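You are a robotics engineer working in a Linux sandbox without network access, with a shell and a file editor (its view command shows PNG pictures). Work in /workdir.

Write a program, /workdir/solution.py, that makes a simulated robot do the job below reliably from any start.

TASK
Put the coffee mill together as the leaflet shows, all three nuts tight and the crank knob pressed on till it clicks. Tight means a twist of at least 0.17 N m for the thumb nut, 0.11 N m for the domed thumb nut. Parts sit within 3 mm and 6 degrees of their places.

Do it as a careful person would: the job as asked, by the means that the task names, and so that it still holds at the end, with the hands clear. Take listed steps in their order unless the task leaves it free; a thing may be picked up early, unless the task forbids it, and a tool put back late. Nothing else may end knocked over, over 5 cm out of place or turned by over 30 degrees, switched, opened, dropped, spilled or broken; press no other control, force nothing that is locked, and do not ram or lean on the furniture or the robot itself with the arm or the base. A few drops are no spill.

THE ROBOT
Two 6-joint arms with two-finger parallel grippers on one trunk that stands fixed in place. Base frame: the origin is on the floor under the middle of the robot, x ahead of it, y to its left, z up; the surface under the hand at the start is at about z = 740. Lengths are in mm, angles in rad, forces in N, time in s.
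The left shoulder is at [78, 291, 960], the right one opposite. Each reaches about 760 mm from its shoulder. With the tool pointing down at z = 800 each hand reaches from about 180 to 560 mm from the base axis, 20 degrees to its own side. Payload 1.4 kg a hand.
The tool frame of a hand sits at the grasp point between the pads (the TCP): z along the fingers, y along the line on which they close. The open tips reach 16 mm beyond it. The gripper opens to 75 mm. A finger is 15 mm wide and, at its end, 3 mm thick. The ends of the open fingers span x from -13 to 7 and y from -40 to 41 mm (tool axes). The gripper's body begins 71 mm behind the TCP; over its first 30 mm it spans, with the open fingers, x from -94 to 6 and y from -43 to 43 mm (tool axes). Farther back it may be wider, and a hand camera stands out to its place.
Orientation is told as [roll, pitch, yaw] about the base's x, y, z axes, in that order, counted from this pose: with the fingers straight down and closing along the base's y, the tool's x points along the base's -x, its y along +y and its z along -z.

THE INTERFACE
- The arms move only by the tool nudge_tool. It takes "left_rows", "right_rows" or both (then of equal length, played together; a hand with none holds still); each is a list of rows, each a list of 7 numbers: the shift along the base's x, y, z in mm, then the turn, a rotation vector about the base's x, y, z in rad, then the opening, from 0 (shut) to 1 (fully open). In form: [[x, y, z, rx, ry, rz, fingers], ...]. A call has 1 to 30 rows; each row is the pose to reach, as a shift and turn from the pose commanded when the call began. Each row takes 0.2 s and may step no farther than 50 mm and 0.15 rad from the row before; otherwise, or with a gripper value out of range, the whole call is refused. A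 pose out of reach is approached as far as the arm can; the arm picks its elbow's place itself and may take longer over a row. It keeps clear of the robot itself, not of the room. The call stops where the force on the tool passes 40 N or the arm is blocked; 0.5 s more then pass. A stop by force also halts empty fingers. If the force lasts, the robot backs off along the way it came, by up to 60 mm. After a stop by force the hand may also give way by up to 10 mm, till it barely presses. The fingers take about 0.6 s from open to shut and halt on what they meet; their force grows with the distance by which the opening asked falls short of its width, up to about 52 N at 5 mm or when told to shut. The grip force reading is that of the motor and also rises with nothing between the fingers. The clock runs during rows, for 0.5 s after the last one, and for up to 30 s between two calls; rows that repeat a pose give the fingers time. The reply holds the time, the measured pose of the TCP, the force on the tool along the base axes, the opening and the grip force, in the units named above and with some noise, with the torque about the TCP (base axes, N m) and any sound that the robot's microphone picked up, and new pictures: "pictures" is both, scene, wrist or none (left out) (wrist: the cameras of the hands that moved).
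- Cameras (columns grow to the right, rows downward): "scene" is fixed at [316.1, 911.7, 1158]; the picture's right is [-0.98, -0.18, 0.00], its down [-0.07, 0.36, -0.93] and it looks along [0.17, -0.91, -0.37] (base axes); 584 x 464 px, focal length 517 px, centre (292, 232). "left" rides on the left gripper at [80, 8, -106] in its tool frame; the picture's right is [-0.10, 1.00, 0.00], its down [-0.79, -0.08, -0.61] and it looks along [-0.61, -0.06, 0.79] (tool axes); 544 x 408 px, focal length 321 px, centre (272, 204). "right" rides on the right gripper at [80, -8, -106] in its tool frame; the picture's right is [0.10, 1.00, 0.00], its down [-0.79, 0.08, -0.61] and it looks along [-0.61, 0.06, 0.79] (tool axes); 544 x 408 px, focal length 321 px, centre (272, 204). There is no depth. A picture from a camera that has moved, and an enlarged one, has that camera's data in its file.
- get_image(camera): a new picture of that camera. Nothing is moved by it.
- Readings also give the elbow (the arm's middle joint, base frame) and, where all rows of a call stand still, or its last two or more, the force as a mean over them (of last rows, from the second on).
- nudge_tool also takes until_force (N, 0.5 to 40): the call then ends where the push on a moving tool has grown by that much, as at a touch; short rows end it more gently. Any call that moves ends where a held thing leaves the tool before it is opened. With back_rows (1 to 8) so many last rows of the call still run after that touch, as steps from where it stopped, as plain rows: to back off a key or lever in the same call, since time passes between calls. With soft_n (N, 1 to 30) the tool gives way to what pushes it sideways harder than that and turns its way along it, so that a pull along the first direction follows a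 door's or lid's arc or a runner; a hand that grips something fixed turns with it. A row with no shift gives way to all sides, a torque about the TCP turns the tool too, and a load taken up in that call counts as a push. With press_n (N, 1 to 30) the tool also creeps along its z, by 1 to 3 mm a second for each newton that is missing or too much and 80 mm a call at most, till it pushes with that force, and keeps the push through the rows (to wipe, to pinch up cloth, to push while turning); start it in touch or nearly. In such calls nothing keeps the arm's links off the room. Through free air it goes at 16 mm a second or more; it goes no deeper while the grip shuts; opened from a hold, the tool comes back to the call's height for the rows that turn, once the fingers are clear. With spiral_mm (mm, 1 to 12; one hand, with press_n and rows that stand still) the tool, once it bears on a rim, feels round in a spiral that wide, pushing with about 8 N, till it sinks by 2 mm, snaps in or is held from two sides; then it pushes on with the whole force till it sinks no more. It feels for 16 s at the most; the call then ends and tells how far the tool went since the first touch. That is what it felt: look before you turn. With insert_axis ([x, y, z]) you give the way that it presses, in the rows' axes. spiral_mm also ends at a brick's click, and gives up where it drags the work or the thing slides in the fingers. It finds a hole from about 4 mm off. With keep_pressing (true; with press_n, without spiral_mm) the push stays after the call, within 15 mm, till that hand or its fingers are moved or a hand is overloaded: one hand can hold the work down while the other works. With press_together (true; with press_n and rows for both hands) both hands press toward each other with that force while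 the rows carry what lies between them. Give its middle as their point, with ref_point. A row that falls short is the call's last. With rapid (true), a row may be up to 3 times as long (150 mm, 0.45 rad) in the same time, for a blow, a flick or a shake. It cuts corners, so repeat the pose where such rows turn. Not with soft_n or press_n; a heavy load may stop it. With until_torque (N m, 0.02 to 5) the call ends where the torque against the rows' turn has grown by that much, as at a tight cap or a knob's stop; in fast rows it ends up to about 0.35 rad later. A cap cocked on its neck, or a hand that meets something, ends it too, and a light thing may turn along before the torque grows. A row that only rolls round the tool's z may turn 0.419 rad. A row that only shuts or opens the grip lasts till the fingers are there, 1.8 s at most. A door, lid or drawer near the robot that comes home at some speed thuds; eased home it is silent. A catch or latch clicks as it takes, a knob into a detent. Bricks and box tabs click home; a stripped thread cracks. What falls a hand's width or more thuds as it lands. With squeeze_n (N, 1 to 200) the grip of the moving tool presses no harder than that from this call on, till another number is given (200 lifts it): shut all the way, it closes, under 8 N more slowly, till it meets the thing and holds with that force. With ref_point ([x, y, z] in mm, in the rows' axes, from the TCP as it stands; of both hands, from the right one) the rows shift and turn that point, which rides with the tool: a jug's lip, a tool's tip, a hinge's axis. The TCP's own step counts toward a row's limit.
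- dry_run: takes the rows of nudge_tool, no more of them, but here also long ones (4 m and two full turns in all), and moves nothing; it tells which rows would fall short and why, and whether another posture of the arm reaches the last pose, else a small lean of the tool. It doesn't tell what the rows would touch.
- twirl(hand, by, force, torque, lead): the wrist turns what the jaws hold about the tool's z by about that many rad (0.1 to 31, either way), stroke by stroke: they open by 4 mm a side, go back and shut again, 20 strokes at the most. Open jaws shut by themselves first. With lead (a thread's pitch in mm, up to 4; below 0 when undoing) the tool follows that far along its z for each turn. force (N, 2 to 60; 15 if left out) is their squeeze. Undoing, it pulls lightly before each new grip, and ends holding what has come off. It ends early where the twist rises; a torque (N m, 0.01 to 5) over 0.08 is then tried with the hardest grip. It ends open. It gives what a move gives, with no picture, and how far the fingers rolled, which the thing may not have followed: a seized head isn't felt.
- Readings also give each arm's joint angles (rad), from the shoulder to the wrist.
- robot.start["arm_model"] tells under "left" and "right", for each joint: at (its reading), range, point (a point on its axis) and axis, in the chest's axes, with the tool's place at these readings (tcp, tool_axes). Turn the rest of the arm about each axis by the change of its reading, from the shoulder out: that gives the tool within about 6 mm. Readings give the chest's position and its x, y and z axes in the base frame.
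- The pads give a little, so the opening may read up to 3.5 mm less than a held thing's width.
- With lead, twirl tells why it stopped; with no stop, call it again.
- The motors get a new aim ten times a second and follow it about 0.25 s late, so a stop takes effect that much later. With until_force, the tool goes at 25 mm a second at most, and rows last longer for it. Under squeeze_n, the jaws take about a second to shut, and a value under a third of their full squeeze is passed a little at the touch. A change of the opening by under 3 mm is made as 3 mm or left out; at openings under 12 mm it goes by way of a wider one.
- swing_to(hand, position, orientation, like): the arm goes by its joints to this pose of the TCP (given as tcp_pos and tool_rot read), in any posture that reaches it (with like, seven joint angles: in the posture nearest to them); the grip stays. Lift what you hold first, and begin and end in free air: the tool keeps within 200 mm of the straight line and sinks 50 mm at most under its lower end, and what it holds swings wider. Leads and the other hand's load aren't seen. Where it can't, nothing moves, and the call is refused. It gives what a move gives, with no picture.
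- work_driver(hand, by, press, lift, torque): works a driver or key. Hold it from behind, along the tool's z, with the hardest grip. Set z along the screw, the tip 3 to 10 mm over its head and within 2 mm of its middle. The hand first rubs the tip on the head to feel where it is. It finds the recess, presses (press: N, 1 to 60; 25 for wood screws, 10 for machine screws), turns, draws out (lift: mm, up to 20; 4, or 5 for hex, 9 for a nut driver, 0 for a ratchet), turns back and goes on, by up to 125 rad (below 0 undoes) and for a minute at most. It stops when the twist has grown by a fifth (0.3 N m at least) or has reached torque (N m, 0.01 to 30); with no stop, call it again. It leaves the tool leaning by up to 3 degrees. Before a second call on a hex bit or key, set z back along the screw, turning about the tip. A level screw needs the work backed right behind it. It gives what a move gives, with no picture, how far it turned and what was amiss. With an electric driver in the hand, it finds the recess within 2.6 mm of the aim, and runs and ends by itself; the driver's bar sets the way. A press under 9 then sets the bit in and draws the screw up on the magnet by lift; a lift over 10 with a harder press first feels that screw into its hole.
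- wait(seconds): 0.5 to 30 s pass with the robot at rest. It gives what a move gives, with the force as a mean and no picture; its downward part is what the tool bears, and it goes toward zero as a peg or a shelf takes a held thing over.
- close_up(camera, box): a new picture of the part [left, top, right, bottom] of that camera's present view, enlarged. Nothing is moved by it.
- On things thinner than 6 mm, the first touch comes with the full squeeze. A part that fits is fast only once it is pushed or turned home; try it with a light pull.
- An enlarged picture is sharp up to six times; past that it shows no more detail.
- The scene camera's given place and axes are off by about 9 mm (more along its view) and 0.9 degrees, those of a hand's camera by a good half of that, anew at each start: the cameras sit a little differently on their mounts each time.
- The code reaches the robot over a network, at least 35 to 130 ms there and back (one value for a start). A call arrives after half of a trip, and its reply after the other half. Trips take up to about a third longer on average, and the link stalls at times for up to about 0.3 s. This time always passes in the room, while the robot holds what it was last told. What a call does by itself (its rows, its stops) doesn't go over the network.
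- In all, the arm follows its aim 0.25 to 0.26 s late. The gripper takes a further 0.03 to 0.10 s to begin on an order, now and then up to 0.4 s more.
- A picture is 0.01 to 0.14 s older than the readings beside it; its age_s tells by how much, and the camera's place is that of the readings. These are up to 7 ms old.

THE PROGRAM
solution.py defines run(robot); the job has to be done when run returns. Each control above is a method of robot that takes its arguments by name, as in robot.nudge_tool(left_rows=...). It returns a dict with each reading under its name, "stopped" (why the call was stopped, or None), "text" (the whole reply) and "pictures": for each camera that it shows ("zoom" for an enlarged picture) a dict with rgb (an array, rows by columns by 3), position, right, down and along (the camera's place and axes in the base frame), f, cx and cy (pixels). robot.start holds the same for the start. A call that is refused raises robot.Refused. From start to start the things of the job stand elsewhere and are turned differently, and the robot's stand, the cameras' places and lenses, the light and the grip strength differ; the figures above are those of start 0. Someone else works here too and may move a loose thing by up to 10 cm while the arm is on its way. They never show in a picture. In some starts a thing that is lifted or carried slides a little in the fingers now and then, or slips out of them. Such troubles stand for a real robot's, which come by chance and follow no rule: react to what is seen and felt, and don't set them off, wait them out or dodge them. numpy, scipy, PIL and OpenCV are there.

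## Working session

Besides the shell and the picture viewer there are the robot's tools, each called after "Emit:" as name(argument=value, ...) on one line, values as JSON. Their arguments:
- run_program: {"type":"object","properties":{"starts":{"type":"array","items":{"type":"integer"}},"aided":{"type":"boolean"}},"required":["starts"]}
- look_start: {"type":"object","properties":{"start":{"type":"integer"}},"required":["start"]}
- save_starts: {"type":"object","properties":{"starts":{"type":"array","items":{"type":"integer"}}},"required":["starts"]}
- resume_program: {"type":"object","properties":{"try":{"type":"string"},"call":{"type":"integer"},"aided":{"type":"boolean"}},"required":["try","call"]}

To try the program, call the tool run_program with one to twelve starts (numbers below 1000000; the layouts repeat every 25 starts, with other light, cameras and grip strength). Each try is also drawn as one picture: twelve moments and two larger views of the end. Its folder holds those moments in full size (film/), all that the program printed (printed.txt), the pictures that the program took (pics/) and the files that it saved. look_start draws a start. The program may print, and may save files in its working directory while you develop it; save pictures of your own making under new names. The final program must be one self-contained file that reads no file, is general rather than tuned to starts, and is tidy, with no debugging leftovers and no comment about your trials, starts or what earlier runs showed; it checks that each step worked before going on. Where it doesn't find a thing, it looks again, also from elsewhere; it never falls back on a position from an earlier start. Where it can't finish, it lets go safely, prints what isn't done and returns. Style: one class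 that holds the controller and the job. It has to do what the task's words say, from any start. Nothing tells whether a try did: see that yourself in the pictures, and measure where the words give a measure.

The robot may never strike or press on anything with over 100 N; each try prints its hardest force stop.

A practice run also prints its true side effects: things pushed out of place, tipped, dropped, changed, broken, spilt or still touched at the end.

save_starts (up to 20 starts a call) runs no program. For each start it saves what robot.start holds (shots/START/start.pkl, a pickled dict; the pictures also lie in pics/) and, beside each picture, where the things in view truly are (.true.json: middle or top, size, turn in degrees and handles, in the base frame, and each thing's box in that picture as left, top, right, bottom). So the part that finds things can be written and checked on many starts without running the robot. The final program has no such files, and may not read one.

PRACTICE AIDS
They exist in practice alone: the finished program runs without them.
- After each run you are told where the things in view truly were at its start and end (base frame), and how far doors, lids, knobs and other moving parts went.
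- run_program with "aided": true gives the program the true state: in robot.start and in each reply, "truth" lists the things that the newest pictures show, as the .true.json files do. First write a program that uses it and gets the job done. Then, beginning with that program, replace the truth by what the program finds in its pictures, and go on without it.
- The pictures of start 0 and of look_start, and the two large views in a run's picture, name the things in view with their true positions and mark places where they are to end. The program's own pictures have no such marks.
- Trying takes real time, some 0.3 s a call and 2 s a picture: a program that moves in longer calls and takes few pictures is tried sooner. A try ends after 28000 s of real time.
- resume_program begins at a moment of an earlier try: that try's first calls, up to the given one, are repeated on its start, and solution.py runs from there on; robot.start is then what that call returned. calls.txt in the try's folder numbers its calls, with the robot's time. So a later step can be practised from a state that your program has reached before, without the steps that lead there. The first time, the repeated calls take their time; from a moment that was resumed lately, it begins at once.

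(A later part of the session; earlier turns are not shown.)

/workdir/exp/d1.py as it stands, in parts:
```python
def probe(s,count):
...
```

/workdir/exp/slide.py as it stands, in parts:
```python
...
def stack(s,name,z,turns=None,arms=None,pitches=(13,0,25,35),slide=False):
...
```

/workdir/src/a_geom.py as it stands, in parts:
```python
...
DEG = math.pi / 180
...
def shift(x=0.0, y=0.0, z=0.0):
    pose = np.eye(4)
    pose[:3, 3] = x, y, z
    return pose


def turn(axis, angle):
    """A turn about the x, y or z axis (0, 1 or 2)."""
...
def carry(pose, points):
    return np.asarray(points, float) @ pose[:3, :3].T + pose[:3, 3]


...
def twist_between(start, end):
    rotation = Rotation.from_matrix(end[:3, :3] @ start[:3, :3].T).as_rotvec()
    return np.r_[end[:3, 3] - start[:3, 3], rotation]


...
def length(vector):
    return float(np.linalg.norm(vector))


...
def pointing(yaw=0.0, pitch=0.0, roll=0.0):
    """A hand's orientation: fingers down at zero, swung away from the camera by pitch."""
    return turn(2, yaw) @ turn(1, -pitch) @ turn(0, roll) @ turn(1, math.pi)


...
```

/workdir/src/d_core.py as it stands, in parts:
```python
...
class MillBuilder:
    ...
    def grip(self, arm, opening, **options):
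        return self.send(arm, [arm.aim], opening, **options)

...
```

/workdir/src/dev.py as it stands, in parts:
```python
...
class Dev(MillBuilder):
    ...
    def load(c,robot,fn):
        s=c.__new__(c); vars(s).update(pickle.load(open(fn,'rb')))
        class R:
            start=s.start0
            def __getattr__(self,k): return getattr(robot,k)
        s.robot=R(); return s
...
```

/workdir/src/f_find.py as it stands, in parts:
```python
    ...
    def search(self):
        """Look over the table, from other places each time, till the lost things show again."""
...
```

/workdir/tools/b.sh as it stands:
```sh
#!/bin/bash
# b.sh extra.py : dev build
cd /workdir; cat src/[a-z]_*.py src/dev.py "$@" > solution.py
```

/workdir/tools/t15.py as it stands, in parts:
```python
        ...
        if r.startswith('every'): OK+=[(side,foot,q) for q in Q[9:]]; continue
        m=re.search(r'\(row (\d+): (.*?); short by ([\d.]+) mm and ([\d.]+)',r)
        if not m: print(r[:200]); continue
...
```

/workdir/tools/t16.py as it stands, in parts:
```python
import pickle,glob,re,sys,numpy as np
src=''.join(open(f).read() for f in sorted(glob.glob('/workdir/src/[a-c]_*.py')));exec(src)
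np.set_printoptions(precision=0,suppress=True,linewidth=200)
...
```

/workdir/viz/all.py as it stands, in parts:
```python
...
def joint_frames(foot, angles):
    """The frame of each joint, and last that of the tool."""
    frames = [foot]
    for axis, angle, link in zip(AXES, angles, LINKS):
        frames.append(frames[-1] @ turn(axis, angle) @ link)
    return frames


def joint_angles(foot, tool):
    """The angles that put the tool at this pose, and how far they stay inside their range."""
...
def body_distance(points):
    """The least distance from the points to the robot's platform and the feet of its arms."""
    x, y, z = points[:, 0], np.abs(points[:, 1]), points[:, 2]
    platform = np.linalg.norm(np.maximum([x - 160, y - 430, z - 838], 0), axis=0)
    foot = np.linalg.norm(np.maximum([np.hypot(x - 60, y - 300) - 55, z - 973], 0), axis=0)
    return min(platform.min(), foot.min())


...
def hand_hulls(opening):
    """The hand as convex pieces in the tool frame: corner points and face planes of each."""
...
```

```bash
cd /workdir; cat src/h_fit.py src/i_job.py
```

```text
    # ------------------------------------------------------------ the drawer

    def put_drawer_in(self):
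        """Rest a corner on the sill, lead it in and against the jamb, straighten the drawer, and push it on loosely."""
        case, drawer, seat = self.things['case'], self.things['drawer'], FITTINGS['drawer'].seat
        self.dock_case()
        arm, _ = self.fetch(drawer)

        def at(depth, aside=0.0, yaw=0.0, height=-1.5):
            back = standing(aside, 62 + depth, height, yaw * DEG) @ shift(y=-62)
            return self.holding(arm, case.pose @ seat @ DRAWER_START @ back)

        self.travel(arm, at(0, height=45))
        for side in (1, -1, 1):
            self.sight_held(arm)
            self.locate(arm, case)
            arm.retreat = at(-4, height=8)
            self.go(arm, at(7.5, -3 * side, 7 * side, 9), 6)
            for depth, aside, yaw, height in ((7.5, -3, 7, -1.5), (14.5, -3, 7, -1.5), (14.5, 3, 7, -1.5),
                                              (15.5, 2.5, 0, -1.5), (42, 0, 0, 0)):
                self.go(arm, at(depth, aside * side, yaw * side, height), 2, touching=True)
            self.locate(arm, case, 30)
            arm.retreat = at(-4, height=8)
            depth = self.offset(arm, case.pose @ seat @ DRAWER_START)[1]
            if depth > 27:
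                self.bear(arm, 0.0)
                self.go(arm, at(depth, height=-4), 4, opening=arm.grip.width + 8, touching=True, rest=3)
                self.go(arm, at(depth + 25, height=1), 3, touching=True)
                self.go(arm, at((DRAWER_END - DRAWER_START)[1, 3] + 8, height=2), 3, touching=True)
                self.go(arm, at((DRAWER_END - DRAWER_START)[1, 3], height=2), 3, touching=True)
                self.let_go(arm, case.pose @ seat @ DRAWER_END, case)
                self.sight_drawer(arm)
                return
            self.withdraw(arm)
        raise Setback('the drawer does not go into the case')

    def sight_drawer(self, arm):
        """See where the case is, and how far the drawer stands out of it."""
        case, drawer, seat = self.things['case'], self.things['drawer'], FITTINGS['drawer'].seat
        pose = self.sight(arm, case, 30)
        if pose is not None:
            self.put(case, pose)
        pose = self.sight_among(arm, drawer, [case.pose @ seat @ drawn_out(gap) for gap in range(0, 81, 4)],
                                (1, 3, 1, 0.02, 0.005, 0.015))
        if pose is not None:
            self.put(drawer, case.pose @ seat @ drawn_out(max(0.0, -(inverse(case.pose @ seat) @ pose)[1, 3])), case)
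        self.locate(arm, case, 30)
        return -(drawer.seat - seat)[1, 3]

    def push_for(self, home, start, cloud):
        """The arm and the pose of its fingers that best push the drawer from `start` to its home, or None."""
        ways = [[place @ shift(*DRAWER_KNOB) @ pose for place in (raised(home @ start @ shift(y=-12), 45),
                                                                  home @ start @ shift(y=-12), home)]
                for pose in DRAWER_PUSHES]
        for arm in self.arms:
            index = self.easiest(arm, ways, 0, cloud)
            if index is not None:
                return arm, DRAWER_PUSHES[index]

    def shut_drawer(self):
        """Push the drawer home by its knob, unless it shows shut."""
        case, drawer, seat = self.things['case'], self.things['drawer'], FITTINGS['drawer'].seat
        gap = -(drawer.seat - seat)[1, 3]
        push = self.push_for(upright(case.pose) @ seat, shift(y=-gap), self.cloud(drawer))
        if push is None:
            raise Setback('neither hand can push the drawer')
        arm, pose = push

        def at(gap):
            return shift(*carry(case.pose @ seat, carry(drawn_out(gap), DRAWER_KNOB))) @ turn(2, yaw_of(case.pose)) @ pose

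        self.park(self.other(arm))
        self.travel(arm, raised(at(gap + 12), 45), 0)
        for _ in range(3):
            gap = self.sight_drawer(arm)
            if gap < 1.2:
                return
            self.travel(arm, raised(at(gap + 12), 40))
            arm.retreat = raised(at(gap + 12), 45)
            self.go(arm, at(gap + 12), 6)
            self.follow(arm, [raised(at(out), 1) for out in np.arange(gap + 10, -8, -2.5)], touching=True, rest=2)
            self.put(drawer, case.pose @ seat, case)
            self.go(arm, at(12), 4)
            arm.retreat = raised(at(12), 45)
            self.withdraw(arm)
        raise Setback('the drawer does not shut')

    # ------------------------------------------------------------ setting a part on its seat

    def sight_mill(self, arm, thing):
        """The pose of the case or of a fitted part, as close looks from the case upward show it."""
        if thing.host is None:
            self.locate(arm, thing)
            return thing.pose
        base = self.sight_mill(arm, thing.host)
        if thing.kind == 'crank':
            return self.sight_crank(arm, base)
        pose = self.sight(arm, thing, 5)
        if pose is None:
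            return thing.pose
        if not self.things['crank'].host:
            self.put(thing, thing.host.pose @ standing(*thing.seat[:3, 3], yaw_of(inverse(thing.host.pose) @ pose)), thing.host)
        return pose

    def sight_crank(self, arm, spindle):
        """See how the crank, and the spindle with it, has swung, and how it droops."""
        crank = self.things['crank']
        hub, droop = spindle @ shift(*crank.seat[:3, 3]), turn(1, lean_of(crank.seat))
        for sweep in (np.arange(-18, 19, 3), np.arange(21, 340, 3)):
            pose = self.sight_among(arm, crank, [hub @ turn(2, yaw_of(crank.seat) + angle * DEG) @ droop for angle in sweep],
                                    (1.5, 1.5, 1.5, 0.03, 0.04, 0.04))
            if pose is not None:
                self.put(crank.host, crank.host.pose @ turn(2, yaw_of(pose) - yaw_of(crank.pose)), crank.host.host)
                self.put(crank, crank.host.pose @ standing(*crank.seat[:3, 3], yaw_of(crank.seat))
                         @ turn(1, np.clip(-pose[2, 0], 0, 0.18)), crank.host)
                return pose
        raise Setback('the crank does not show')

    def look_down(self, thing, views):
        """See the mill with the empty left hand, from the best of the poses in the thing's frame."""
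        left, right = self.arms
        index = self.easiest(left, [[upright(thing.pose) @ view] for view in views], 70, self.cloud())
        self.park(right)
        self.travel(left, upright(thing.pose) @ views[index or 0], 70)
        self.sight_mill(left, thing)

    def offset(self, arm, pose):
        """Where the held thing is, in the frame of a pose."""
        return (inverse(pose) @ self.hand(arm) @ arm.grasp)[:3, 3]

    def slide_on(self, arm, mouth, way, tilt):
        """Set the held part tilted on its peg, slide it till the hole catches, and stand it up; tells if it sank."""
        def at(height, along, share=1.0):
            lean = Rotation.from_rotvec(np.cross(way, (0, 0, tilt * share))).as_matrix()
            return self.holding(arm, mouth @ placed(way * along + (0, 0, height), lean))

        self.go(arm, at(10, -5), 6)
        self.go(arm, at(3, -3), 3)
        for above, height in ((3, -2), (-2, -4), (-4, -6)):
            self.follow(arm, [at((above + height) / 2, -3), at(height, -3)], touching=True)
            top = self.offset(arm, mouth)[2]
            if top > height + 1.2:
                break
        for near, far in ((-3, 5), (5, 10), (10, 15)):
            self.follow(arm, [at(height, along) for along in np.linspace(near, far, 6)[1:]], touching=True)
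            place = self.offset(arm, mouth)
            if place @ way > 0.5 or place[2] < top - 1.5:
                break
        caught = place @ way + 3
        self.follow(arm, [at(height - 2 * share, far + (caught - far) * share, 1 - share)
                          for share in np.linspace(0, 1, 8)[1:]], touching=True)
        self.follow(arm, [at(height - 2 - 2 * share, caught - 4 * share, 0) for share in (1 / 3, 2 / 3, 1)],
                    touching=True)
        return self.offset(arm, mouth)[2] < np.clip(top, -1.5, 1) - 2.5

    def enter(self, arm, mouth, trial):
        """Start the held part on its host, if need be by sliding it on; tells whether that may have worked."""
        tilt = FITTINGS[arm.held.name].tilt or (10 * DEG if trial and arm.held.kind != 'spindle' else 0)
        way = np.r_[STUDS[0][1], -STUDS[0][0], 0] if arm.held.kind == 'hopper' else inverse(arm.grasp)[:3, 1] * (1, 1, 0)
        mouth = mouth @ shift(*np.cross(way, (0, 0, (0, 0, 1.5, -1.5, 3, -3)[trial])) / length(way))
        cloud = self.cloud(arm.held)
        for sign in ((1, -1), (-1, 1))[trial % 2] if tilt else ():
            way = sign * way / length(way)
            leaning = mouth @ placed((0, 0, 0), Rotation.from_rotvec(np.cross(way, (0, 0, tilt))).as_matrix())
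            if all(self.clearance(arm, self.holding(arm, raised(leaning, height)), arm.opening, cloud) > 2
                   for height in (0, 10)):
                return self.slide_on(arm, mouth, way, tilt)
            way = sign * way
        self.go(arm, self.holding(arm, mouth @ shift(z=4)), 4)
        return True

    def lower(self, arm, goal, twist):
        """Lower the held part to the goal, circling and twisting it where it sticks; tells if it got there."""
        def height():
            return self.offset(arm, goal)[2]

        before = math.inf
        while 2 < height() < before - 2:
            before = height()
            aim = max(-2, before - 9)
            self.go(arm, self.holding(arm, goal @ shift(z=aim)), 3, touching=True)
            for radius in (2, 3.5):
                if height() > max(aim + 3.5, 2):
                    press = min(aim + 3, height() - 4)
                    self.follow(arm, [self.holding(arm, goal @ standing(
                        radius * math.cos(angle), radius * math.sin(angle), press, twist * math.sin(0.62 * angle)))
                        for angle in np.arange(12) * 1.12] + [self.holding(arm, goal @ shift(z=press))], touching=True)
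        place = self.offset(arm, goal)
        return place[2] < 3.5 and length(place[:2]) < 4.5

    def caught(self, arm):
        """Whether the held nut has started on its thread: then it does not follow a light pull."""
        start = self.hand(arm)
        self.go(arm, raised(start, 9), 3, touching=True, rest=2)
        if self.hand(arm)[2, 3] > start[2, 3] + 3.5:
            return False
        self.go(arm, start, 3, touching=True)
        return True

    def fit(self, thing):
        """Fetch a part, set it on its seat, and see that it is there."""
        rule = FITTINGS[thing.name]
        host = self.things[rule.host]
        seat = inverse(FITTINGS[rule.host].seat) @ rule.seat
        if thing.kind == 'hopper':
            self.look_down(host, CASE_VIEWS)
        arm, spin = self.fetch(thing)
        self.travel(arm, self.holding(arm, host.pose @ seat @ standing(0, 0, rule.over + HOVER, spin)))
        way_out = self.hand(arm)
        if rule.over > rule.mouth:
            self.go(arm, raised(way_out, rule.mouth - rule.over), 10)
        for trial in range(6):
            arm.retreat = way_out
            self.sight_held(arm)
            goal = self.sight_mill(arm, host) @ seat @ turn(2, spin)
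            arm.retreat = self.holding(arm, goal @ shift(z=rule.mouth + HOVER))
            twist = {'crank': 0.1 + 0.1 * trial, 'hopper': 0.015}.get(thing.kind, 0.0)
            if (self.enter(arm, goal @ shift(z=rule.mouth), trial) and self.lower(arm, goal @ shift(z=rule.rest), twist)
                    or rule.torque and self.caught(arm)):
                break
            self.withdraw(arm)
        else:
            arm.retreat = way_out
            raise Setback(f'the {thing.name} does not go on')
        thing.turned = 0.0
        settled = shift(z=rule.rest) if rule.torque else turn(1, 8 * DEG) if thing.kind == 'crank' else np.eye(4)
        self.let_go(arm, host.pose @ seat @ settled, host, max(45, rule.over + HOVER - rule.rest))
        self.confirm(arm, thing)

    def confirm(self, arm, thing):
        """See that a part sits on the mill."""
        self.sight_mill(arm, thing.host)
        self.sight(arm, thing, 4)

    # ------------------------------------------------------------ the nuts

    def free_arc(self, arm, poses, opening, cloud):
        """The widest range of yaws through which the open hand can turn about the poses' axis."""
        pose = poses[0]
        swing = math.atan2(*(pose - arm.foot)[1::-1, 3]) - yaw_of(pose)
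        yaws = swing + np.arange(-2.2, 2.2, 0.05)
        grasp = pinch(0, 0)
        free = [all(self.clearance(arm, pose @ turn(2, yaw) @ grasp, opening, cloud) > 3 and
                    self.solve(arm, pose @ turn(2, yaw) @ grasp)[1] > 0.1 for pose in poses) for yaw in yaws]
        runs = [[yaw for yaw, _ in run] for good, run in itertools.groupby(zip(yaws, free), lambda pair: pair[1]) if good]
        run = max(runs, key=len, default=[])
        if len(run) < 12:
            raise Setback('the hand has no room to turn')
        return run[0], run[-1]

    def tighten(self, thing):
        """Run a nut down its thread stroke by stroke, and draw it tight with the hardest grip."""
        arm, rule, grip = self.arms[0], FITTINGS[thing.name], GRIPS[thing.kind]
        opening, seat = grip.width + 12, inverse(FITTINGS[rule.host].seat) @ rule.seat

        def level(axis):
            """The place of the fingertips, which follow the nut down."""
            return standing(*carry(axis, (0, 0, grip.tip + rule.rest * max(0, 1 - thing.turned / THREAD_TURNS))))

        def arc(start, end, press=0.0):
            return [raised(level(axis), -press) @ pinch(0, 0, yaw)
                    for yaw in np.linspace(start, end, 2 + int(abs(end - start) / 0.25))[1:]]

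        if thing.kind == 'dome':
            self.take_crank(CRANK_CAGES, 50)
            self.grip(self.arms[1], 24)
        else:
            self.park(self.arms[1])
        axis = thing.host.pose @ seat
        low, high = self.free_arc(arm, [standing(*carry(axis, (0, 0, grip.tip + z))) for z in (3, 35)], opening,
                                  np.r_[self.cloud(thing), self.partner_cloud(arm)])
        self.travel(arm, raised(level(axis), 28) @ pinch(0, 0, high), opening)
        axis = self.sight_mill(arm, thing.host) @ seat
        arm.retreat = raised(level(axis), 28) @ pinch(0, 0, high)
        self.arrive(arm, level(axis) @ pinch(0, 0, high))
        seated, limit = False, max(thing.turned + 2, THREAD_TURNS + 1.5)
        while not thing.done:
            hard = seated or thing.turned > limit
            self.grip(arm, 0, squeeze_n=200 if hard else 30)
            if not self.grips(arm, grip.width):
                self.lose(thing)
                raise Setback(f'the {thing.name} is not between the fingers')
            yaw, end, enough = high, max(low, high - 0.7) if hard else low, rule.torque if hard else 0.18
            while yaw > end and (yaw == high or arm.twist < enough):
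                step = min(yaw - end, 0.04 if hard else max(0.6, (THREAD_TURNS - 0.8 - thing.turned) * 2 * math.pi))
                self.follow(arm, arc(yaw, yaw - step, 1.2), touching=True, rest=3 if hard else 2, rapid=True)
                yaw, thing.turned = yaw - step - 1e-9, thing.turned + step / (2 * math.pi)
            seated, thing.done = arm.twist > 0.18, hard and arm.twist >= enough
            self.grip(arm, opening)
            if hard and not seated and thing.turned > limit:
                raise Setback(f'the {thing.name} does not draw tight')
            self.follow(arm, arc(yaw, high), rapid=True)
        self.put(thing, thing.host.pose @ seat, thing.host)
        self.withdraw(arm)
        if thing.kind == 'dome':
            self.grip(self.arms[1], 50)
            self.withdraw(self.arms[1])

    # ------------------------------------------------------------ the crank and its knob

    def take_crank(self, poses, opening):
        """Bring the right hand's open fingers round the crank's end from the side."""
        arm, crank = self.arms[1], self.things['crank']
        end = crank_end(crank.pose)
        index = self.easiest(arm, [[end @ pose, end @ pose @ shift(z=-50)] for pose in poses], opening,
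                             np.r_[self.cloud(crank), self.partner_cloud(arm)])
        if index is None:
            raise Setback('the right hand cannot reach the crank')
        self.travel(arm, end @ poses[index] @ shift(z=-50), opening)
        goal = crank_end(self.sight_mill(arm, crank)) @ poses[index]
        arm.retreat = goal @ shift(z=-50)
        self.go(arm, goal @ shift(z=-30), 8)
        self.go(arm, goal, 5)

    def crank_error(self):
        return wrapped(yaw_of(self.things['crank'].pose) - yaw_of(self.things['case'].pose))

    def press_knob(self):
        """Squeeze the knob and the crank together till they click, and point the crank as the leaflet shows."""
        left, right, knob, crank = *self.arms, self.things['knob'], self.things['crank']
        for _ in range(3):
            self.look_down(crank, CRANK_VIEWS)
            error = self.crank_error()
            if knob.done and abs(error) < 3 * DEG:
                return
            self.park(left)
            self.take_crank(KNOB_PINCHES, 70)
            for squeeze in (15, 25, 35, 200):
                knob.done |= 'snap' in (self.grip(right, 0, squeeze_n=squeeze).get('heard') or '')
                if knob.done:
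                    break
            if right.opening < 30:
                self.lose(knob)
                raise Setback('the knob is not on the crank')
            if abs(error) > 1.5 * DEG:
                hub, hand = standing(*crank.pose[:3, 3]), self.hand(right)
                swings = [hub @ turn(2, -error * share) @ inverse(hub)
                          for share in np.linspace(0, 1, 3 + int(abs(error) / 0.03))[1:]]
                self.follow(right, [swing @ hand for swing in swings], touching=True)
                right.retreat = swings[-1] @ right.retreat
                self.put(crank.host, swings[-1] @ crank.host.pose, crank.host.host)
            self.grip(right, 70)
            self.withdraw(right)
        raise Setback('the knob does not click, or the crank does not stay pointed')

    # ------------------------------------------------------------ the job

    def recover(self):
        """Get both hands empty and into free air; what they hold goes back to where it was taken."""
        for arm in self.arms:
            if arm.held:
                self.grip(arm, 0, squeeze_n=200)
                if not self.grips(arm, arm.grip.width):
                    self.lose(arm.held)
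                    arm.held, arm.weight = None, 0.0
            elif arm.retreat is not None and arm.asked < arm.opening + 1:
                self.grip(arm, arm.opening + 14)
            self.withdraw(arm)
            if arm.held:
                self.set_down(arm, *arm.origin)

    def attempt(self, thing, step):
        """Do a step of the job; after a setback, tidy up, find what has got lost, and try again."""
        for self.setbacks in range(8):
            try:
                self.recover()
                if self.disturbed or thing.lost:
                    self.search()
                    thing.lost = self.things['case'].lost = False
                return step(thing)
            except Setback as setback:
                print(f'{thing.name}: {setback}')
        raise Setback(f'the {thing.name} could not be dealt with')

    def finish_drawer(self, drawer):
        if drawer.host is None:
            self.put_drawer_in()
        self.shut_drawer()
        drawer.done = True

    def finish_case(self, case):
        before = case.pose
        self.settle_case()
        if self.setbacks or not self.same_place(before, case.pose):
            self.shut_drawer()
        case.done = True

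    def finish_part(self, thing):
        rule = FITTINGS[thing.name]
        if thing.host is not self.things[rule.host]:
            self.fit(thing)
        if rule.torque:
            self.tighten(thing)
        elif thing.kind == 'knob':
            self.press_knob()
        thing.done = True

    def build(self):
        try:
            self.survey()
            self.attempt(self.things['drawer'], self.finish_drawer)
            self.attempt(self.things['case'], self.finish_case)
            for thing in self.parts()[2:]:
                self.attempt(thing, self.finish_part)
        except Setback as setback:
            print(f'Giving up: {setback}.')
        self.tidy_up()
        left = [name for name in FITTINGS if name not in self.things or not self.things[name].done]
        print('Not done: ' + ', '.join(left) + '.' if left else 'The coffee mill is put together.')

    def tidy_up(self):
        """Leave both hands empty and clear of the work."""
        for self.setbacks in range(3):
            try:
                self.recover()
                for arm in self.arms:
                    self.park(arm)
                return
            except Setback as setback:
                print(f'tidying up: {setback}')


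def run(robot):
    MillBuilder(robot).build()
```

```bash
cd /workdir; cat src/f_find.py
```

```text
    # ------------------------------------------------------------ looking

    def look(self, arm, picture=None):
        """A view from the hand's camera: of the given picture, or of a new one."""
        picture = picture or self.call('get_image', camera=arm.side)['pictures'][arm.side]
        arm.readings = joint_angles(arm.foot, camera_pose(picture) @ inverse(arm.mount))[0]
        view = make_view(picture, self.hand(arm) @ camera_mount(arm), self.hand(arm), arm.opening)
        view.arm, view.readings, view.push, view.slop = arm, arm.readings.copy(), arm.push.copy(), np.zeros(6)
        return view

    def look_at(self, arm, thing, margin):
        """A view enlarged to what should show of a thing, with a margin (mm); None if little should show."""
        lens = make_view(self.robot.start['pictures'][arm.side], self.hand(arm) @ camera_mount(arm),
                         self.hand(arm), arm.opening)
        others = self.scenery(thing)
        edge = outline(lens, self.body(thing), thing.pose, others, spacing=2)
        if len(edge.pixels) < 10:
            return None
        low, high = edge.pixels.min(0) - margin * edge.scale, edge.pixels.max(0) + margin * edge.scale
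        half = lens.size / 2 * np.clip(((high - low) / lens.size).max(), 0.2, 1)
        middle = np.clip((low + high) / 2, half, lens.size - half)
        window = [int(v) for v in (*(middle - half), *(middle + half))]
        return self.look(arm, self.call('close_up', camera=arm.side, box=window)['pictures']['zoom'])

    def match(self, view, thing, radius, spread, widths=(4, 3, 2, 0.8), starts=24):
        """Fit a thing with its riders to the view, within `radius` mm of where it is thought to be."""
        others, body = self.scenery(thing), self.body(thing)
        return refine(view, body, seek(view, body, thing.pose, radius, others), spread, others, widths, thing.pose, starts)

    def sight(self, arm, thing, radius=10, spread=None):
        """The pose at which a close look shows a thing, or None."""
        view = self.look_at(arm, thing, radius + 2)
        if view is None:
            return None
        if arm.held and arm.held.kind == 'hopper':
            spread = HIDDEN_CASE
        fit = self.match(view, thing, radius, spread or DOUBTS.get(thing.kind, (6, 6, 1.5, 0.01, 0.01, 0.05)))
        return fit.pose if fit.support > 0.45 else None

    def sight_among(self, arm, thing, poses, spread):
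        """The pose at which a look shows a part that can slide or swing through the given poses, or None."""
        view = self.look_at(arm, thing, max(length(carry(pose, thing.shape.middle) - carry(thing.pose, thing.shape.middle))
                                            for pose in poses) + 10)
        if view is None:
            return None
        others, body = self.scenery(thing), self.body(thing)
        fits = [refine(view, body, pose, spread, others, (3,)) for pose in poses]
        fits.sort(key=lambda fit: -(fit.support - 0.3) * math.sqrt(fit.count))
        fits = [refine(view, body, fit.pose, spread, others, (3, 2, 0.8), starts=24) for fit in fits[:3]]
        fit = max(fits, key=lambda fit: (fit.support - 0.3) * math.sqrt(fit.count))
        return fit.pose if fit.support > 0.5 else None

    def locate(self, arm, thing, radius=10, recheck=False):
        """Correct a thing's place by a close look, and with recheck its turn too; it is lost if it is not there."""
        pose = self.sight(arm, thing, radius)
        if pose is None:
            self.lose(thing)
            raise Setback(f'the {thing.name} is not where it was')
        self.put(thing, pose, thing.host)
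        if recheck:
            view, others = self.look_at(arm, thing, 5), self.scenery(thing)
            self.put(thing, likeliest([refine(view, self.body(thing), option, (1, 1, 1, 0.005, 0.005, 0.01), others, (1,))
                                       for option in look_alikes(thing.kind, pose)[:2]]).pose)

    def sight_held(self, arm):
        """See how the thing lies between the fingers, in which it may have slid or tipped."""
        thing = arm.held
        view = self.look_at(arm, thing, 9)
        if view is not None:
            spread = 4, 4, 2.5, 0.07, 0.07, 0.06 if LOOKS.get(thing.kind, (0, 1))[1] else 1e-3
            fits = [self.match(view, thing, 6, spread)]
            for axis, angle in itertools.product((0, 1), (-0.07, 0.07)) if fits[0].support < 0.8 else ():
                fits.append(refine(view, self.body(thing), view.tool @ turn(axis, angle) @ arm.grasp, spread,
                                   self.scenery(thing), (4, 2, 0.8), thing.pose, 24))
                fits[-1].support -= 0.015
            fit = max(fits, key=lambda fit: fit.support)
            if fit.support > 0.45:
                arm.grasp = inverse(view.tool) @ fit.pose
                return
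        raise Setback(f'the {thing.name} does not show in the hand as it should')

    def review(self, arm):
        """Check that the things in the hand camera's view are still where they were."""
        view = self.look(arm)
        for thing in self.loose():
            if not thing.lost and not self.doubts(thing, thing.pose):
                fit = self.match(view, thing, 6, (5, 5, 3, 0.02, 0.02, 0.05), (3, 2), 1)
                if fit.count >= 25 and fit.support < 0.35:
                    self.lose(thing)
        if self.disturbed:
            raise Setback('something has been moved')

    # ------------------------------------------------------------ taking stock

    def tour(self, arm, offset=0.0):
        """Views of the table from a round of places."""
        self.park(self.other(arm))
        views = []
        for bearing, radius, yaw, pitch, opening in VIEWPOINTS[arm.side]:
            place = standing(*arm.foot[:2, 3], 990, (bearing + offset) * DEG) @ shift(radius)
            try:
                self.travel(arm, place @ pointing(yaw * DEG, pitch * DEG), opening, rest=2)
            except Setback:
                continue
            views.append(self.look(arm))
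        return views

    def survey(self):
        """Calibrate the arms and find all things."""
        views = [self.look(arm, self.robot.start['pictures'][arm.side]) for arm in self.arms]
        for arm in self.arms:
            views += self.tour(arm)
        self.take_stock(views)
        outlines = np.concatenate([carry(thing.pose, thing.shape.outline) for thing in self.loose() if not thing.lost])
        self.bench, self.back = ConvexHull(outlines[:, :2]).equations, outlines[:, 0].max() + 10
        self.disturbed = any(thing.lost for thing in self.loose())

    def search(self):
        """Look over the table, from other places each time, till the lost things show again."""
        views, offset = [], self.dice.uniform(-15, 15)
        lost = [thing for thing in self.loose() if thing.lost]
        for arm in sorted(self.arms, key=lambda arm: -arm.sign * sum(thing.pose[1, 3] for thing in lost)):
            if any(thing.lost for thing in lost):
                views += self.tour(arm, offset)
                for thing in lost:
                    if thing.lost:
                        self.find(thing, views)
        self.disturbed = False

    def take_stock(self, views):
        for arm in self.arms:
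            arm.fingers = fit_mount([view for view in views if view.arm is arm and view.opening > 15], arm.mount)
            arm.calibration[11:] = arm.fingers.twist
        self.calibrate(views, [])
        self.calibrate(views, [sighting for kind in ('lid', 'hopper', 'ring', 'wheel', 'drawer')
                               for sighting in self.landmark(kind, views)])
        for names, radius in ((('lid', 'hopper', 'case', 'drawer', 'ring', 'wheel'), 15),
                              (('rack', 'block', 'knob', 'first nut', 'second nut', 'bush', 'crank', 'dome'), 5)):
            for name in names:
                thing = self.add(name, shift(z=-1e3))
                if name == 'block':
                    for rider, seat in ON_THE_BLOCK.items():
                        self.put(self.add(rider, thing.pose), thing.pose @ seat, thing)
                self.find(thing, views)
            fits = [(view, thing, self.match(view, thing, radius, (8, 8, 4, 0.02, 0.02, 0.05), (4, 2.5, 1.5), 1))
                    for view in views for thing in self.loose() if not thing.lost and thing.kind != 'rack']
            self.calibrate(views, [found for found in fits if found[2].support > 0.7 and found[2].count > 20])
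            for thing in self.loose():
                self.put(thing, thing.pose)

    def landmark(self, kind, views):
        """Sightings of one thing in single views, which need no calibration."""
        fits = []
        for view in views:
            score, pose = vote([view], kind, count=1)[0]
            fit = refine(view, alone(SHAPES[kind]), pose, (15, 15, 15, 0.05, 0.05, 0.08), widths=(5, 3, 2))
            if score > 0.45 and fit.support > 0.72:
                fits.append((view, fit))
        groups = [[(view, fit) for view, fit in fits if length((fit.pose - centre.pose)[:2, 3]) < 75]
                  for _, centre in fits]
        group = max(groups, key=lambda group: sum(fit.support for _, fit in group), default=[])
        mark = Record(kind='lid' if kind == 'hopper' else kind)
        for _, fit in group:
            mark.pose = standing(*fit.pose[:2, 3], TABLE, yaw_of(fit.pose))
        return [(view, mark, fit) for view, fit in group]

    def find(self, thing, views):
        """Put a thing where the views show it best; it counts as lost while that is in doubt."""
        others = self.scenery(thing, *[other for other in self.things.values() if other.lost])
        body = self.body(thing)
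        places = [(score - 0.1 * self.doubts(thing, pose), pose) for score, pose in vote(views, thing.kind, others)]
        rated = []
        for score, pose in places:
            for option in look_alikes(thing.kind, pose) if score > max(rival for rival, _ in places) - 0.15 else ():
                fits = [refine(view, body, option, (3, 3, 1.5, 0.01, 0.01, 0.04), others, (4,)) for view in views]
                support = sum(fit.support * fit.count for fit in fits) / (10 + sum(fit.count for fit in fits))
                label = 0.3 * label_seen(views, option, others) if thing.kind == 'case' else 0
                rated.append((score + support + label, option))
        score, pose = max(rated, key=lambda option: option[0])
        self.put(thing, pose)
        thing.lost = score < LOOKS[thing.kind][2]
        return rated

    def calibrate(self, views, sightings):
        """Adjust the arms' calibrations and the things' places until the (view, thing, fit) sightings agree."""
        things = list(dict.fromkeys(thing for _, thing, _ in sightings))
        columns, size = {}, 0
        for group, count in ((self.arms, 17), (things, 3), (views, 6)):
            for item in group:
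                columns[item], size = np.arange(size, size + count), size + count
        measured = []
        for view, thing, fit in sightings:
            axes = both_axes(view.camera[:3, :3])
            measured.append((view, thing, inverse(view.camera) @ fit.pose,
                             loosened(axes.T @ fit.information @ axes, (0.25, 0.25, 0.8, 0.003, 0.003, 0.002))))

        def frames_of(view):
            return joint_frames(true_foot(view.arm), link_angles(view.arm, view.readings, view.push) + view.slop)

        def hold(index, stiffness, miss):
            normal[np.ix_(index, index)] += stiffness
            pull[index] -= stiffness @ miss

        for tolerance in (1e5, 3000, 300, 30, 12, 12):
            normal, pull = np.eye(size) * 1e-6, np.zeros(size)
            for arm in self.arms:
                hold(columns[arm], np.diag(CALIBRATION_SPREAD ** -2), arm.calibration - CALIBRATION_MEAN)
                hold(columns[arm][11:], arm.fingers.information, arm.calibration[11:] - arm.fingers.twist)
            for view in views:
                hold(columns[view], np.eye(6) / 0.0017 ** 2, view.slop)
            for view, thing, relative, information in measured:
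                frames = frames_of(view)
                camera = frames[-1] @ camera_mount(view.arm)
                seen, axes = camera @ relative, both_axes(camera[:3, :3])
                is_round = not LOOKS[thing.kind][1]
                miss = twist_between(standing(*thing.pose[:3, 3], yaw_of(seen)) if is_round else thing.pose, seen)
                joints = joint_effects(frames, seen[:3, 3])
                effects = np.c_[rigid_effects(frames[0][:3, 3], np.eye(3), seen[:3, 3])[:, :5], joints,
                                rigid_effects(camera[:3, 3], frames[-1][:3, :3], seen[:3, 3]),
                                -np.eye(6)[:, [0, 1, 5]] * (1, 1, not is_round), joints]
                weight = axes @ information @ axes.T
                weight /= 1 + miss @ weight @ miss / tolerance
                index = np.r_[columns[view.arm], columns[thing], columns[view]]
                normal[np.ix_(index, index)] += effects.T @ weight @ effects
                pull[index] -= effects.T @ weight @ miss
            step = np.linalg.solve(normal, pull)
            for arm in self.arms:
                arm.calibration = arm.calibration + step[columns[arm]]
            for view in views:
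                view.slop = view.slop + step[columns[view]]
            for thing in things:
                x, y, yaw = step[columns[thing]]
                thing.pose = displaced(thing.pose, np.array([x, y, 0, 0, 0, yaw]))
        for view in views:
            view.tool = frames_of(view)[-1]
            view.camera = view.tool @ camera_mount(view.arm)
```

```bash
cd /workdir; cat > exp/d2.py <<'E'
def run(robot):
    s=Dev(robot); rng=np.random.default_rng(int(abs(s.robot.start['left_tcp_pos'][0])*1000)%99991); out=[]
    for op in (5,28,50):
      for arm in s.arms: s.grip(arm,op)
      n=len(out)
      while len(out)<n+70:
        arm=s.arms[int(rng.random()<.6)]; level=arm.sign<0 and rng.random()<.5
        if level: goal=shift(rng.uniform(200,300),rng.uniform(-60,140),rng.uniform(850,930))@pointing(rng.uniform(10,130)*DEG,rng.uniform(65,88)*DEG)@turn(2,rng.choice([0,-1,1])*math.pi/2)
        else: goal=shift(rng.uniform(165,230),arm.sign*rng.uniform(0,420),rng.uniform(750,800))@pointing(rng.uniform(-180,180)*DEG,rng.uniform(-20,45)*DEG)
        q,room=joint_angles(arm.foot,goal); q1,room1=joint_angles(arm.foot,shift(70,0,70)@goal)
        if min(room,room1)<.05: continue
        Q=list(np.linspace(arm.readings,q1,11)[1:])+list(np.linspace(q1,q,21)[1:]); S=joint_frames(arm.foot,arm.readings)[-1]
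        rows=[twist_between(S,joint_frames(arm.foot,a)[-1]).tolist()+[op/75] for a in Q]
        try: r=s.robot.dry_run(**{arm.side+'_rows':rows})['text']
        except s.robot.Refused as e: r='REF '+str(e)
        out.append((arm.side,arm.foot,Q,r,op))
    pickle.dump(out,open('probe.pkl','wb'))
E
tools/b.sh exp/d2.py
```

```text
(no output)
```

Emit:
run_program(starts=[100,101,102], aided=true)

```text
start 100: the program ran to its end; ended at 17 s after 216 calls; force stops 0; side effects: none; picture: runs/044_start100/film.png
truly, at the start (base frame, mm): coffee mill case middle [565.0, 148.0, 794.0], turned -173.0 degrees; mill drawer middle [289.0, 30.0, 763.0], turned 0.0 degrees; grinding ring middle [458.0, 10.0, 752.0], turned 143.0 degrees; spindle middle [569.0, -70.0, 813.0], turned -82.0 degrees; hopper middle [544.0, 337.0, 760.0], turned 159.0 degrees; hopper lid middle [353.0, 297.0, 751.0], turned 176.0 degrees; bush middle [440.0, 155.0, 745.0], turned -73.0 degrees; setting wheel middle [389.0, 178.0, 744.0], turned 92.0 degrees; crank middle [350.0, 409.0, 750.0], turned 85.0 degrees; washer middle [518.0, -77.0, 774.0], turned -82.0 degrees; thumb nut middle [378.0, -7.0, 752.0], turned 32.0 degrees; thumb nut middle [690.0, -98.0, 752.0], turned -8.0 degrees; domed thumb nut middle [369.0, -67.0, 751.0], turned -6.0 degrees; crank knob middle [301.0, -71.0, 757.0], turned 166.0 degrees; bamboo peg middle [365.0, -155.0, 790.0], turned -90.0 degrees; bamboo peg middle [365.0, -199.0, 790.0], turned -90.0 degrees
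truly, at the end (base frame, mm): coffee mill case middle [565.0, 148.0, 794.0], turned -173.0 degrees; mill drawer middle [289.0, 30.0, 763.0], turned 0.0 degrees; grinding ring middle [458.0, 10.0, 752.0], turned 143.0 degrees; spindle middle [569.0, -70.0, 813.0], turned -82.0 degrees; hopper middle [544.0, 337.0, 760.0], turned 159.0 degrees; hopper lid middle [353.0, 297.0, 751.0], turned 176.0 degrees; bush middle [440.0, 155.0, 745.0], turned -73.0 degrees; setting wheel middle [389.0, 178.0, 744.0], turned 92.0 degrees; crank middle [350.0, 409.0, 750.0], turned 85.0 degrees; washer middle [518.0, -77.0, 774.0], turned -82.0 degrees; thumb nut middle [378.0, -7.0, 752.0], turned 32.0 degrees; thumb nut middle [690.0, -98.0, 752.0], turned -8.0 degrees; domed thumb nut middle [369.0, -67.0, 751.0], turned -6.0 degrees; crank knob middle [301.0, -71.0, 757.0], turned 166.0 degrees; bamboo peg middle [365.0, -155.0, 790.0], turned -90.0 degrees; bamboo peg middle [365.0, -199.0, 790.0], turned -90.0 degrees

start 101: the program ran to its end; ended at 20 s after 216 calls; force stops 0; side effects: none; picture: runs/044_start101/film.png
truly, at the start (base frame, mm): coffee mill case middle [531.0, 86.0, 794.0], turned 81.0 degrees; mill drawer middle [371.0, 74.0, 763.0], turned 1.0 degrees; grinding ring middle [437.0, -56.0, 752.0], turned 104.0 degrees; spindle middle [680.0, -116.0, 813.0], turned -100.0 degrees; hopper middle [608.0, 293.0, 760.0], turned -166.0 degrees; hopper lid middle [441.0, 258.0, 751.0], turned 89.0 degrees; bush middle [531.0, -187.0, 745.0], turned 178.0 degrees; setting wheel middle [456.0, -169.0, 744.0], turned 76.0 degrees; crank middle [360.0, 231.0, 750.0], turned 101.0 degrees; washer middle [629.0, -107.0, 774.0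], turned -100.0 degrees; thumb nut middle [349.0, -121.0, 752.0], turned 128.0 degrees; thumb nut middle [674.0, 27.0, 752.0], turned 58.0 degrees; domed thumb nut middle [413.0, 185.0, 751.0], turned 0.0 degrees; crank knob middle [541.0, -49.0, 757.0], turned 37.0 degrees; bamboo rail middle [365.0, -505.0, 751.0], turned -90.0 degrees; bamboo rail middle [423.0, -505.0, 751.0], turned -90.0 degrees
truly, at the end (base frame, mm): coffee mill case middle [531.0, 86.0, 794.0], turned 81.0 degrees; mill drawer middle [371.0, 74.0, 763.0], turned 1.0 degrees; grinding ring middle [437.0, -56.0, 752.0], turned 104.0 degrees; spindle middle [680.0, -116.0, 813.0], turned -100.0 degrees; hopper middle [608.0, 293.0, 760.0], turned -166.0 degrees; hopper lid middle [441.0, 258.0, 751.0], turned 89.0 degrees; bush middle [531.0, -187.0, 745.0], turned 178.0 degrees; setting wheel middle [456.0, -169.0, 744.0], turned 76.0 degrees; crank middle [360.0, 231.0, 750.0], turned 101.0 degrees; washer middle [629.0, -107.0, 774.0], turned -100.0 degrees; thumb nut middle [349.0, -121.0, 752.0], turned 128.0 degrees; thumb nut middle [674.0, 27.0, 752.0], turned 58.0 degrees; domed thumb nut middle [413.0, 185.0, 751.0], turned 0.0 degrees; crank knob middle [541.0, -49.0, 757.0], turned 37.0 degrees; bamboo rail middle [365.0, -505.0, 751.0], turned -90.0 degrees; bamboo rail middle [423.0, -505.0, 751.0], turned -90.0 degrees

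start 102: the program ran to its end; ended at 22 s after 216 calls; force stops 0; side effects: none; picture: runs/044_start102/film.png
truly, at the start (base frame, mm): coffee mill case middle [456.0, 35.0, 794.0], turned -8.0 degrees; mill drawer middle [317.0, 74.0, 763.0], turned 5.0 degrees; grinding ring middle [307.0, -54.0, 752.0], turned -30.0 degrees; spindle middle [541.0, -113.0, 813.0], turned -94.0 degrees; hopper middle [510.0, 316.0, 760.0], turned -123.0 degrees; hopper lid middle [358.0, 220.0, 751.0], turned -2.0 degrees; bush middle [633.0, -200.0, 745.0], turned 1.0 degrees; setting wheel middle [581.0, 22.0, 744.0], turned -69.0 degrees; crank middle [238.0, 225.0, 750.0], turned -81.0 degrees; washer middle [490.0, -110.0, 774.0], turned -94.0 degrees; thumb nut middle [371.0, -96.0, 752.0], turned 5.0 degrees; thumb nut middle [569.0, -45.0, 752.0], turned 47.0 degrees; domed thumb nut middle [235.0, 59.0, 751.0], turned -152.0 degrees; crank knob middle [427.0, -107.0, 757.0], turned -125.0 degrees; bamboo peg middle [315.0, -255.0, 790.0], turned -90.0 degrees; bamboo peg middle [357.0, -255.0, 790.0], turned -90.0 degrees
truly, at the end (base frame, mm): coffee mill case middle [456.0, 35.0, 794.0], turned -8.0 degrees; mill drawer middle [317.0, 74.0, 763.0], turned 5.0 degrees; grinding ring middle [307.0, -54.0, 752.0], turned -30.0 degrees; spindle middle [541.0, -113.0, 813.0], turned -94.0 degrees; hopper middle [510.0, 316.0, 760.0], turned -123.0 degrees; hopper lid middle [358.0, 220.0, 751.0], turned -2.0 degrees; bush middle [633.0, -200.0, 745.0], turned 1.0 degrees; setting wheel middle [581.0, 22.0, 744.0], turned -69.0 degrees; crank middle [238.0, 225.0, 750.0], turned -81.0 degrees; washer middle [490.0, -110.0, 774.0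], turned -94.0 degrees; thumb nut middle [371.0, -96.0, 752.0], turned 5.0 degrees; thumb nut middle [569.0, -45.0, 752.0], turned 47.0 degrees; domed thumb nut middle [235.0, 59.0, 751.0], turned -152.0 degrees; crank knob middle [427.0, -107.0, 757.0], turned -125.0 degrees; bamboo peg middle [315.0, -255.0, 790.0], turned -90.0 degrees; bamboo peg middle [357.0, -255.0, 790.0], turned -90.0 degrees
```

```bash
cd /workdir; cat > tools/t17.py <<'E'
import pickle,glob,re,sys,numpy as np
from scipy.optimize import least_squares
src=''.join(open(f).read() for f in sorted(glob.glob('/workdir/src/[a-c]_*.py')));exec(src)
np.set_printoptions(precision=0,suppress=True,linewidth=200)
B=[];OK=[]
for f in sorted(glob.glob('/workdir/runs/04[34]_start*/probe.pkl')):
    for side,foot,Q,r,*op in pickle.load(open(f,'rb')):
        op=op[0] if op else 75
        if r.startswith('every'): OK+=[(side,foot,q,op) for q in Q[9::2]]; continue
        m=re.search(r'\(row (\d+): (.*?); short by ([\d.]+) mm and ([\d.]+)',r)
        if not m: continue
        k=int(m[1])-1
        OK+=[(side,foot,q,op) for q in Q[9:max(9,k-1):2]]
        if 'body' in m[2] and k>9:
            a,b=[joint_frames(foot,Q[i])[-1] for i in (k-1,k)]; d=length(a[:3,3]-b[:3,3]); s=float(m[3])
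            B.append((side,foot,Q[k]+(Q[k-1]-Q[k])*min(s/d,1.5),op))
def edges(hs): return np.concatenate([np.linspace(a,b,5) for h in hs for a,b in itertools.combinations(h.corners,2)])
E={op:edges(hand_hulls(op)[:9]) for op in (5,28,50,75,90,100)}
def feats(side,foot,q,op):
    T=joint_frames(foot,q)[-1]; s=1 if side=='left' else -1
    return [body_distance(carry(T,E[o])) for o in (op,75,90,100)]+[body_distance(carry(T,[[84,8*s,-114]])),op,abs(T[0,1])*100,math.degrees(math.acos(-T[2,2]))]
A=np.array([feats(*b) for b in B]); O=np.array([feats(*b) for b in OK])
for op in (5,28,50,75):
  for lab,m in (('yside',A[:,6]>70),('xside',A[:,6]<40)):
    m=m&(A[:,5]==op)&(A[:,4]>45); print(op,lab,m.sum(),*[np.percentile(A[m,j],[10,50,90,100]) for j in range(4)])
m=A[:,3]>20
for lo,hi in((0,15),(15,30),(30,50),(50,90)): print('cam',lo,np.sort(A[m&(A[:,7]>=lo)&(A[:,7]<hi),4]))
E
python tools/t17.py
```

```text
5 yside 42 [ 0.  8. 18. 22.] [0. 0. 0. 4.] [0. 0. 0. 1.] [0. 0. 0. 1.]
5 xside 2 [ 7. 13. 18. 19.] [ 3.  8. 12. 14.] [ 2.  7. 12. 13.] [ 1.  6. 11. 12.]
28 yside 47 [ 1. 11. 21. 24.] [ 0.  0. 10. 18.] [ 0.  0.  5. 18.] [ 0.  0.  3. 17.]
28 xside 3 [19. 19. 20. 20.] [ 2.  3. 15. 17.] [ 0.  0. 14. 17.] [ 0.  0. 14. 17.]
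50 yside 43 [ 4. 12. 21. 23.] [ 0.  1. 17. 19.] [ 0.  0. 15. 17.] [ 0.  0. 12. 17.]
50 xside 6 [ 6. 20. 23. 23.] [ 5. 11. 16. 16.] [ 2.  6. 13. 14.] [ 0.  4. 12. 12.]
75 yside 52 [ 4. 11. 21. 23.] [ 4. 11. 21. 23.] [ 0.  5. 18. 20.] [ 0.  0. 15. 20.]
75 xside 12 [ 7. 20. 24. 25.] [ 7. 20. 24. 25.] [ 7. 16. 17. 18.] [ 5. 11. 13. 16.]
cam 0 [ 7. 18. 18. 24. 29. 30. 30. 30. 31. 32.]
cam 15 [21. 24. 25. 27. 28. 29. 29. 30. 30. 30. 30. 30. 30. 31. 31. 31. 31. 31. 31. 31. 31. 31. 31. 31. 31. 31. 32. 32. 37. 38. 41.]
cam 30 [21. 31. 31. 31. 31. 31. 31. 31. 31. 32. 32. 32. 32. 32. 37.]
cam 50 [24. 24. 25. 26. 26. 28. 28. 29. 29. 30. 30. 30. 31. 33. 33. 33. 34. 35. 35. 35. 35. 35. 35. 36. 36. 36. 36. 36. 36. 36. 36. 36. 37. 37. 37. 38. 38. 38. 38. 38. 38. 38. 39. 39. 39. 39. 39. 40. 40.
 40. 40.]
```

```bash
cd /workdir; cat >> tools/t17.py <<'E'
def TT(L): return np.array([joint_frames(b[1],b[2])[-1] for b in L]),np.array([1 if b[0]=='left' else -1 for b in L]),np.array([b[3] for b in L])
m=(O[:,0]<45)|(O[:,4]<55); DB=TT(B); DO=TT([o for o,k in zip(OK,m) if k]); print(len(B),m.sum())
def bd(P,b):
    x,y,z=P[...,0],np.abs(P[...,1]),P[...,2]
    d=np.stack([x-b[0],y-b[1],z-b[2]]); pl=np.linalg.norm(np.maximum(d,0),axis=0)+np.minimum(d.max(0),0)
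    d=np.stack([np.hypot(x-60,y-300)-b[3],z-b[4]]); ft=np.linalg.norm(np.maximum(d,0),axis=0)+np.minimum(d.max(0),0)
    return np.minimum(pl,ft)
b0=np.array([160,430,838,55,973.])
F0=np.array([[0,0,5,20],[-8,5,-20,25],[-5,10,-50,28],[-35,5,-35,25],[-70,5,-55,28]],float)
X0=np.array([[84,8,-114,31],[70,8,-100,28],[-70,25,-75,30],[-70,-25,-75,30],[-10,25,-75,30],[-10,-25,-75,30]],float)
def dist(p,D):
    T,S,W=D; f=p[5:5+F0.size].reshape(-1,4); c=p[5+F0.size:].reshape(-1,4); n=len(T)
    C=np.repeat(c[None,:,:3],n,0); C[:,:,1]*=S[:,None]; G=np.repeat(f[None,:,:3],n,0); G[:,:,1]+=W[:,None]/2
    C=np.concatenate([G,G*(1,-1,1),C],1); R=np.r_[f[:,3],f[:,3],c[:,3]]
    return bd(np.einsum('nij,nkj->nki',T[:,:3,:3],C)+T[:,None,:3,3],p[:5])-R
rng=np.random.default_rng(0); bb=None
for it in range(5):
    p0=np.r_[b0,F0.ravel(),X0.ravel()]
    f=lambda p:np.r_[dist(p,DB).min(1),.5*np.minimum(dist(p,DO).min(1)+2,0),(p[:5]-b0)*1,(p[5:]-p0[5:])*.05]
    r=least_squares(f,p0+rng.normal(size=len(p0))*4*(it>0),loss='soft_l1',f_scale=3,max_nfev=30)
    if bb is None or r.cost<bb.cost: bb=r
p=bb.x; d=dist(p,DB); print(round(bb.cost),p[:5],'\n',p[5:].reshape(-1,4),np.bincount(d.argmin(1)),'\n',np.percentile(d.min(1),[0,2,10,50,90,98,100]),np.sort(dist(p,DO).min(1))[[0,3,10,30]])
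E
OMP_NUM_THREADS=1 python tools/t17.py | tail -15
```

```text
 40. 40.]
434 2527
521 [161. 430. 856.  51. 973.] 
 [[ -12.   -8.    2.   17.]
 [  -5.    6.  -35.   19.]
 [  -1.   15.  -56.   15.]
 [ -50.    4.  -50.   23.]
 [ -83.   14.  -59.   16.]
 [  87.    9. -124.   19.]
 [  89.    0. -108.    6.]
 [ -79.   22.  -82.   23.]
 [ -83.  -29.  -81.   17.]
 [  -1.   40.  -72.    6.]
 [  -4.  -26.  -73.   15.]] [ 3 15 47 16 25  0 16 64 26 36 87 54  2 10 15 18] 
 [-11.  -3.  -1.  -0.   1.   5.  22.] [-7. -5. -2. -0.]
```

```bash
cd /workdir; python - <<'E'
s=open('tools/t17.py').read(); s=s[:s.index('def feats')]
s+='''
def bd(P,z0=856,x0=161):
    x,y,z=P[...,0],np.abs(P[...,1]),P[...,2]
    d=np.stack([x-x0,y-430,z-z0]); pl=np.linalg.norm(np.maximum(d,0),axis=0)+np.minimum(d.max(0),0)
    d=np.stack([np.hypot(x-60,y-300)-52,z-973]); ft=np.linalg.norm(np.maximum(d,0),axis=0)+np.minimum(d.max(0),0)
    return np.minimum(pl,ft).min()
C={op:np.concatenate([h.corners for h in hand_hulls(op)[:10]]) for op in (5,28,50,75)}
def feats(side,foot,q,op):
    T=joint_frames(foot,q)[-1]; s=1 if side=='left' else -1
    return [bd(carry(T,E[op])),bd(carry(T,C[op])),bd(carry(T,[[87,9*s,-124]]))-19]
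A=np.array([feats(*b) for b in B]); O=np.array([feats(*b) for b in OK])
for j in(0,1):
    d=np.minimum(A[:,j],A[:,2]); print(np.percentile(d,[0,2,10,50,90,98,100]),np.percentile(A[A[:,2]>15,j],[0,2,10,50,90,98,100]),np.sort(d)[-8:])
for b,a in zip(B,A):
    if min(a[0],a[2])>14: F=joint_frames(b[1],b[2]); print(b[0],a,b[3],F[-1][:3,3],F[4][:3,3],F[3][:3,3],np.degrees(b[2]))
'''
open('tools/t18.py','w').write(s)
E
OMP_NUM_THREADS=1 python tools/t18.py
```

```text
[-14.  -7.  -3.   2.   7.  11.  19.] [-10.  -7.  -3.   3.   9.  12.  34.] [12. 12. 12. 12. 12. 13. 13. 19.]
[-14.  -7.  -2.   2.  10.  17.  21.] [-10.  -6.  -2.   4.  13.  18.  35.] [17. 18. 18. 19. 19. 19. 21. 21.]
left [34. 35. 19.] 75 [227. 386. 826.] [193. 383. 995.] [ 168.  368. 1063.] [ 32. -23.  70. -71. -12. -25.]
```

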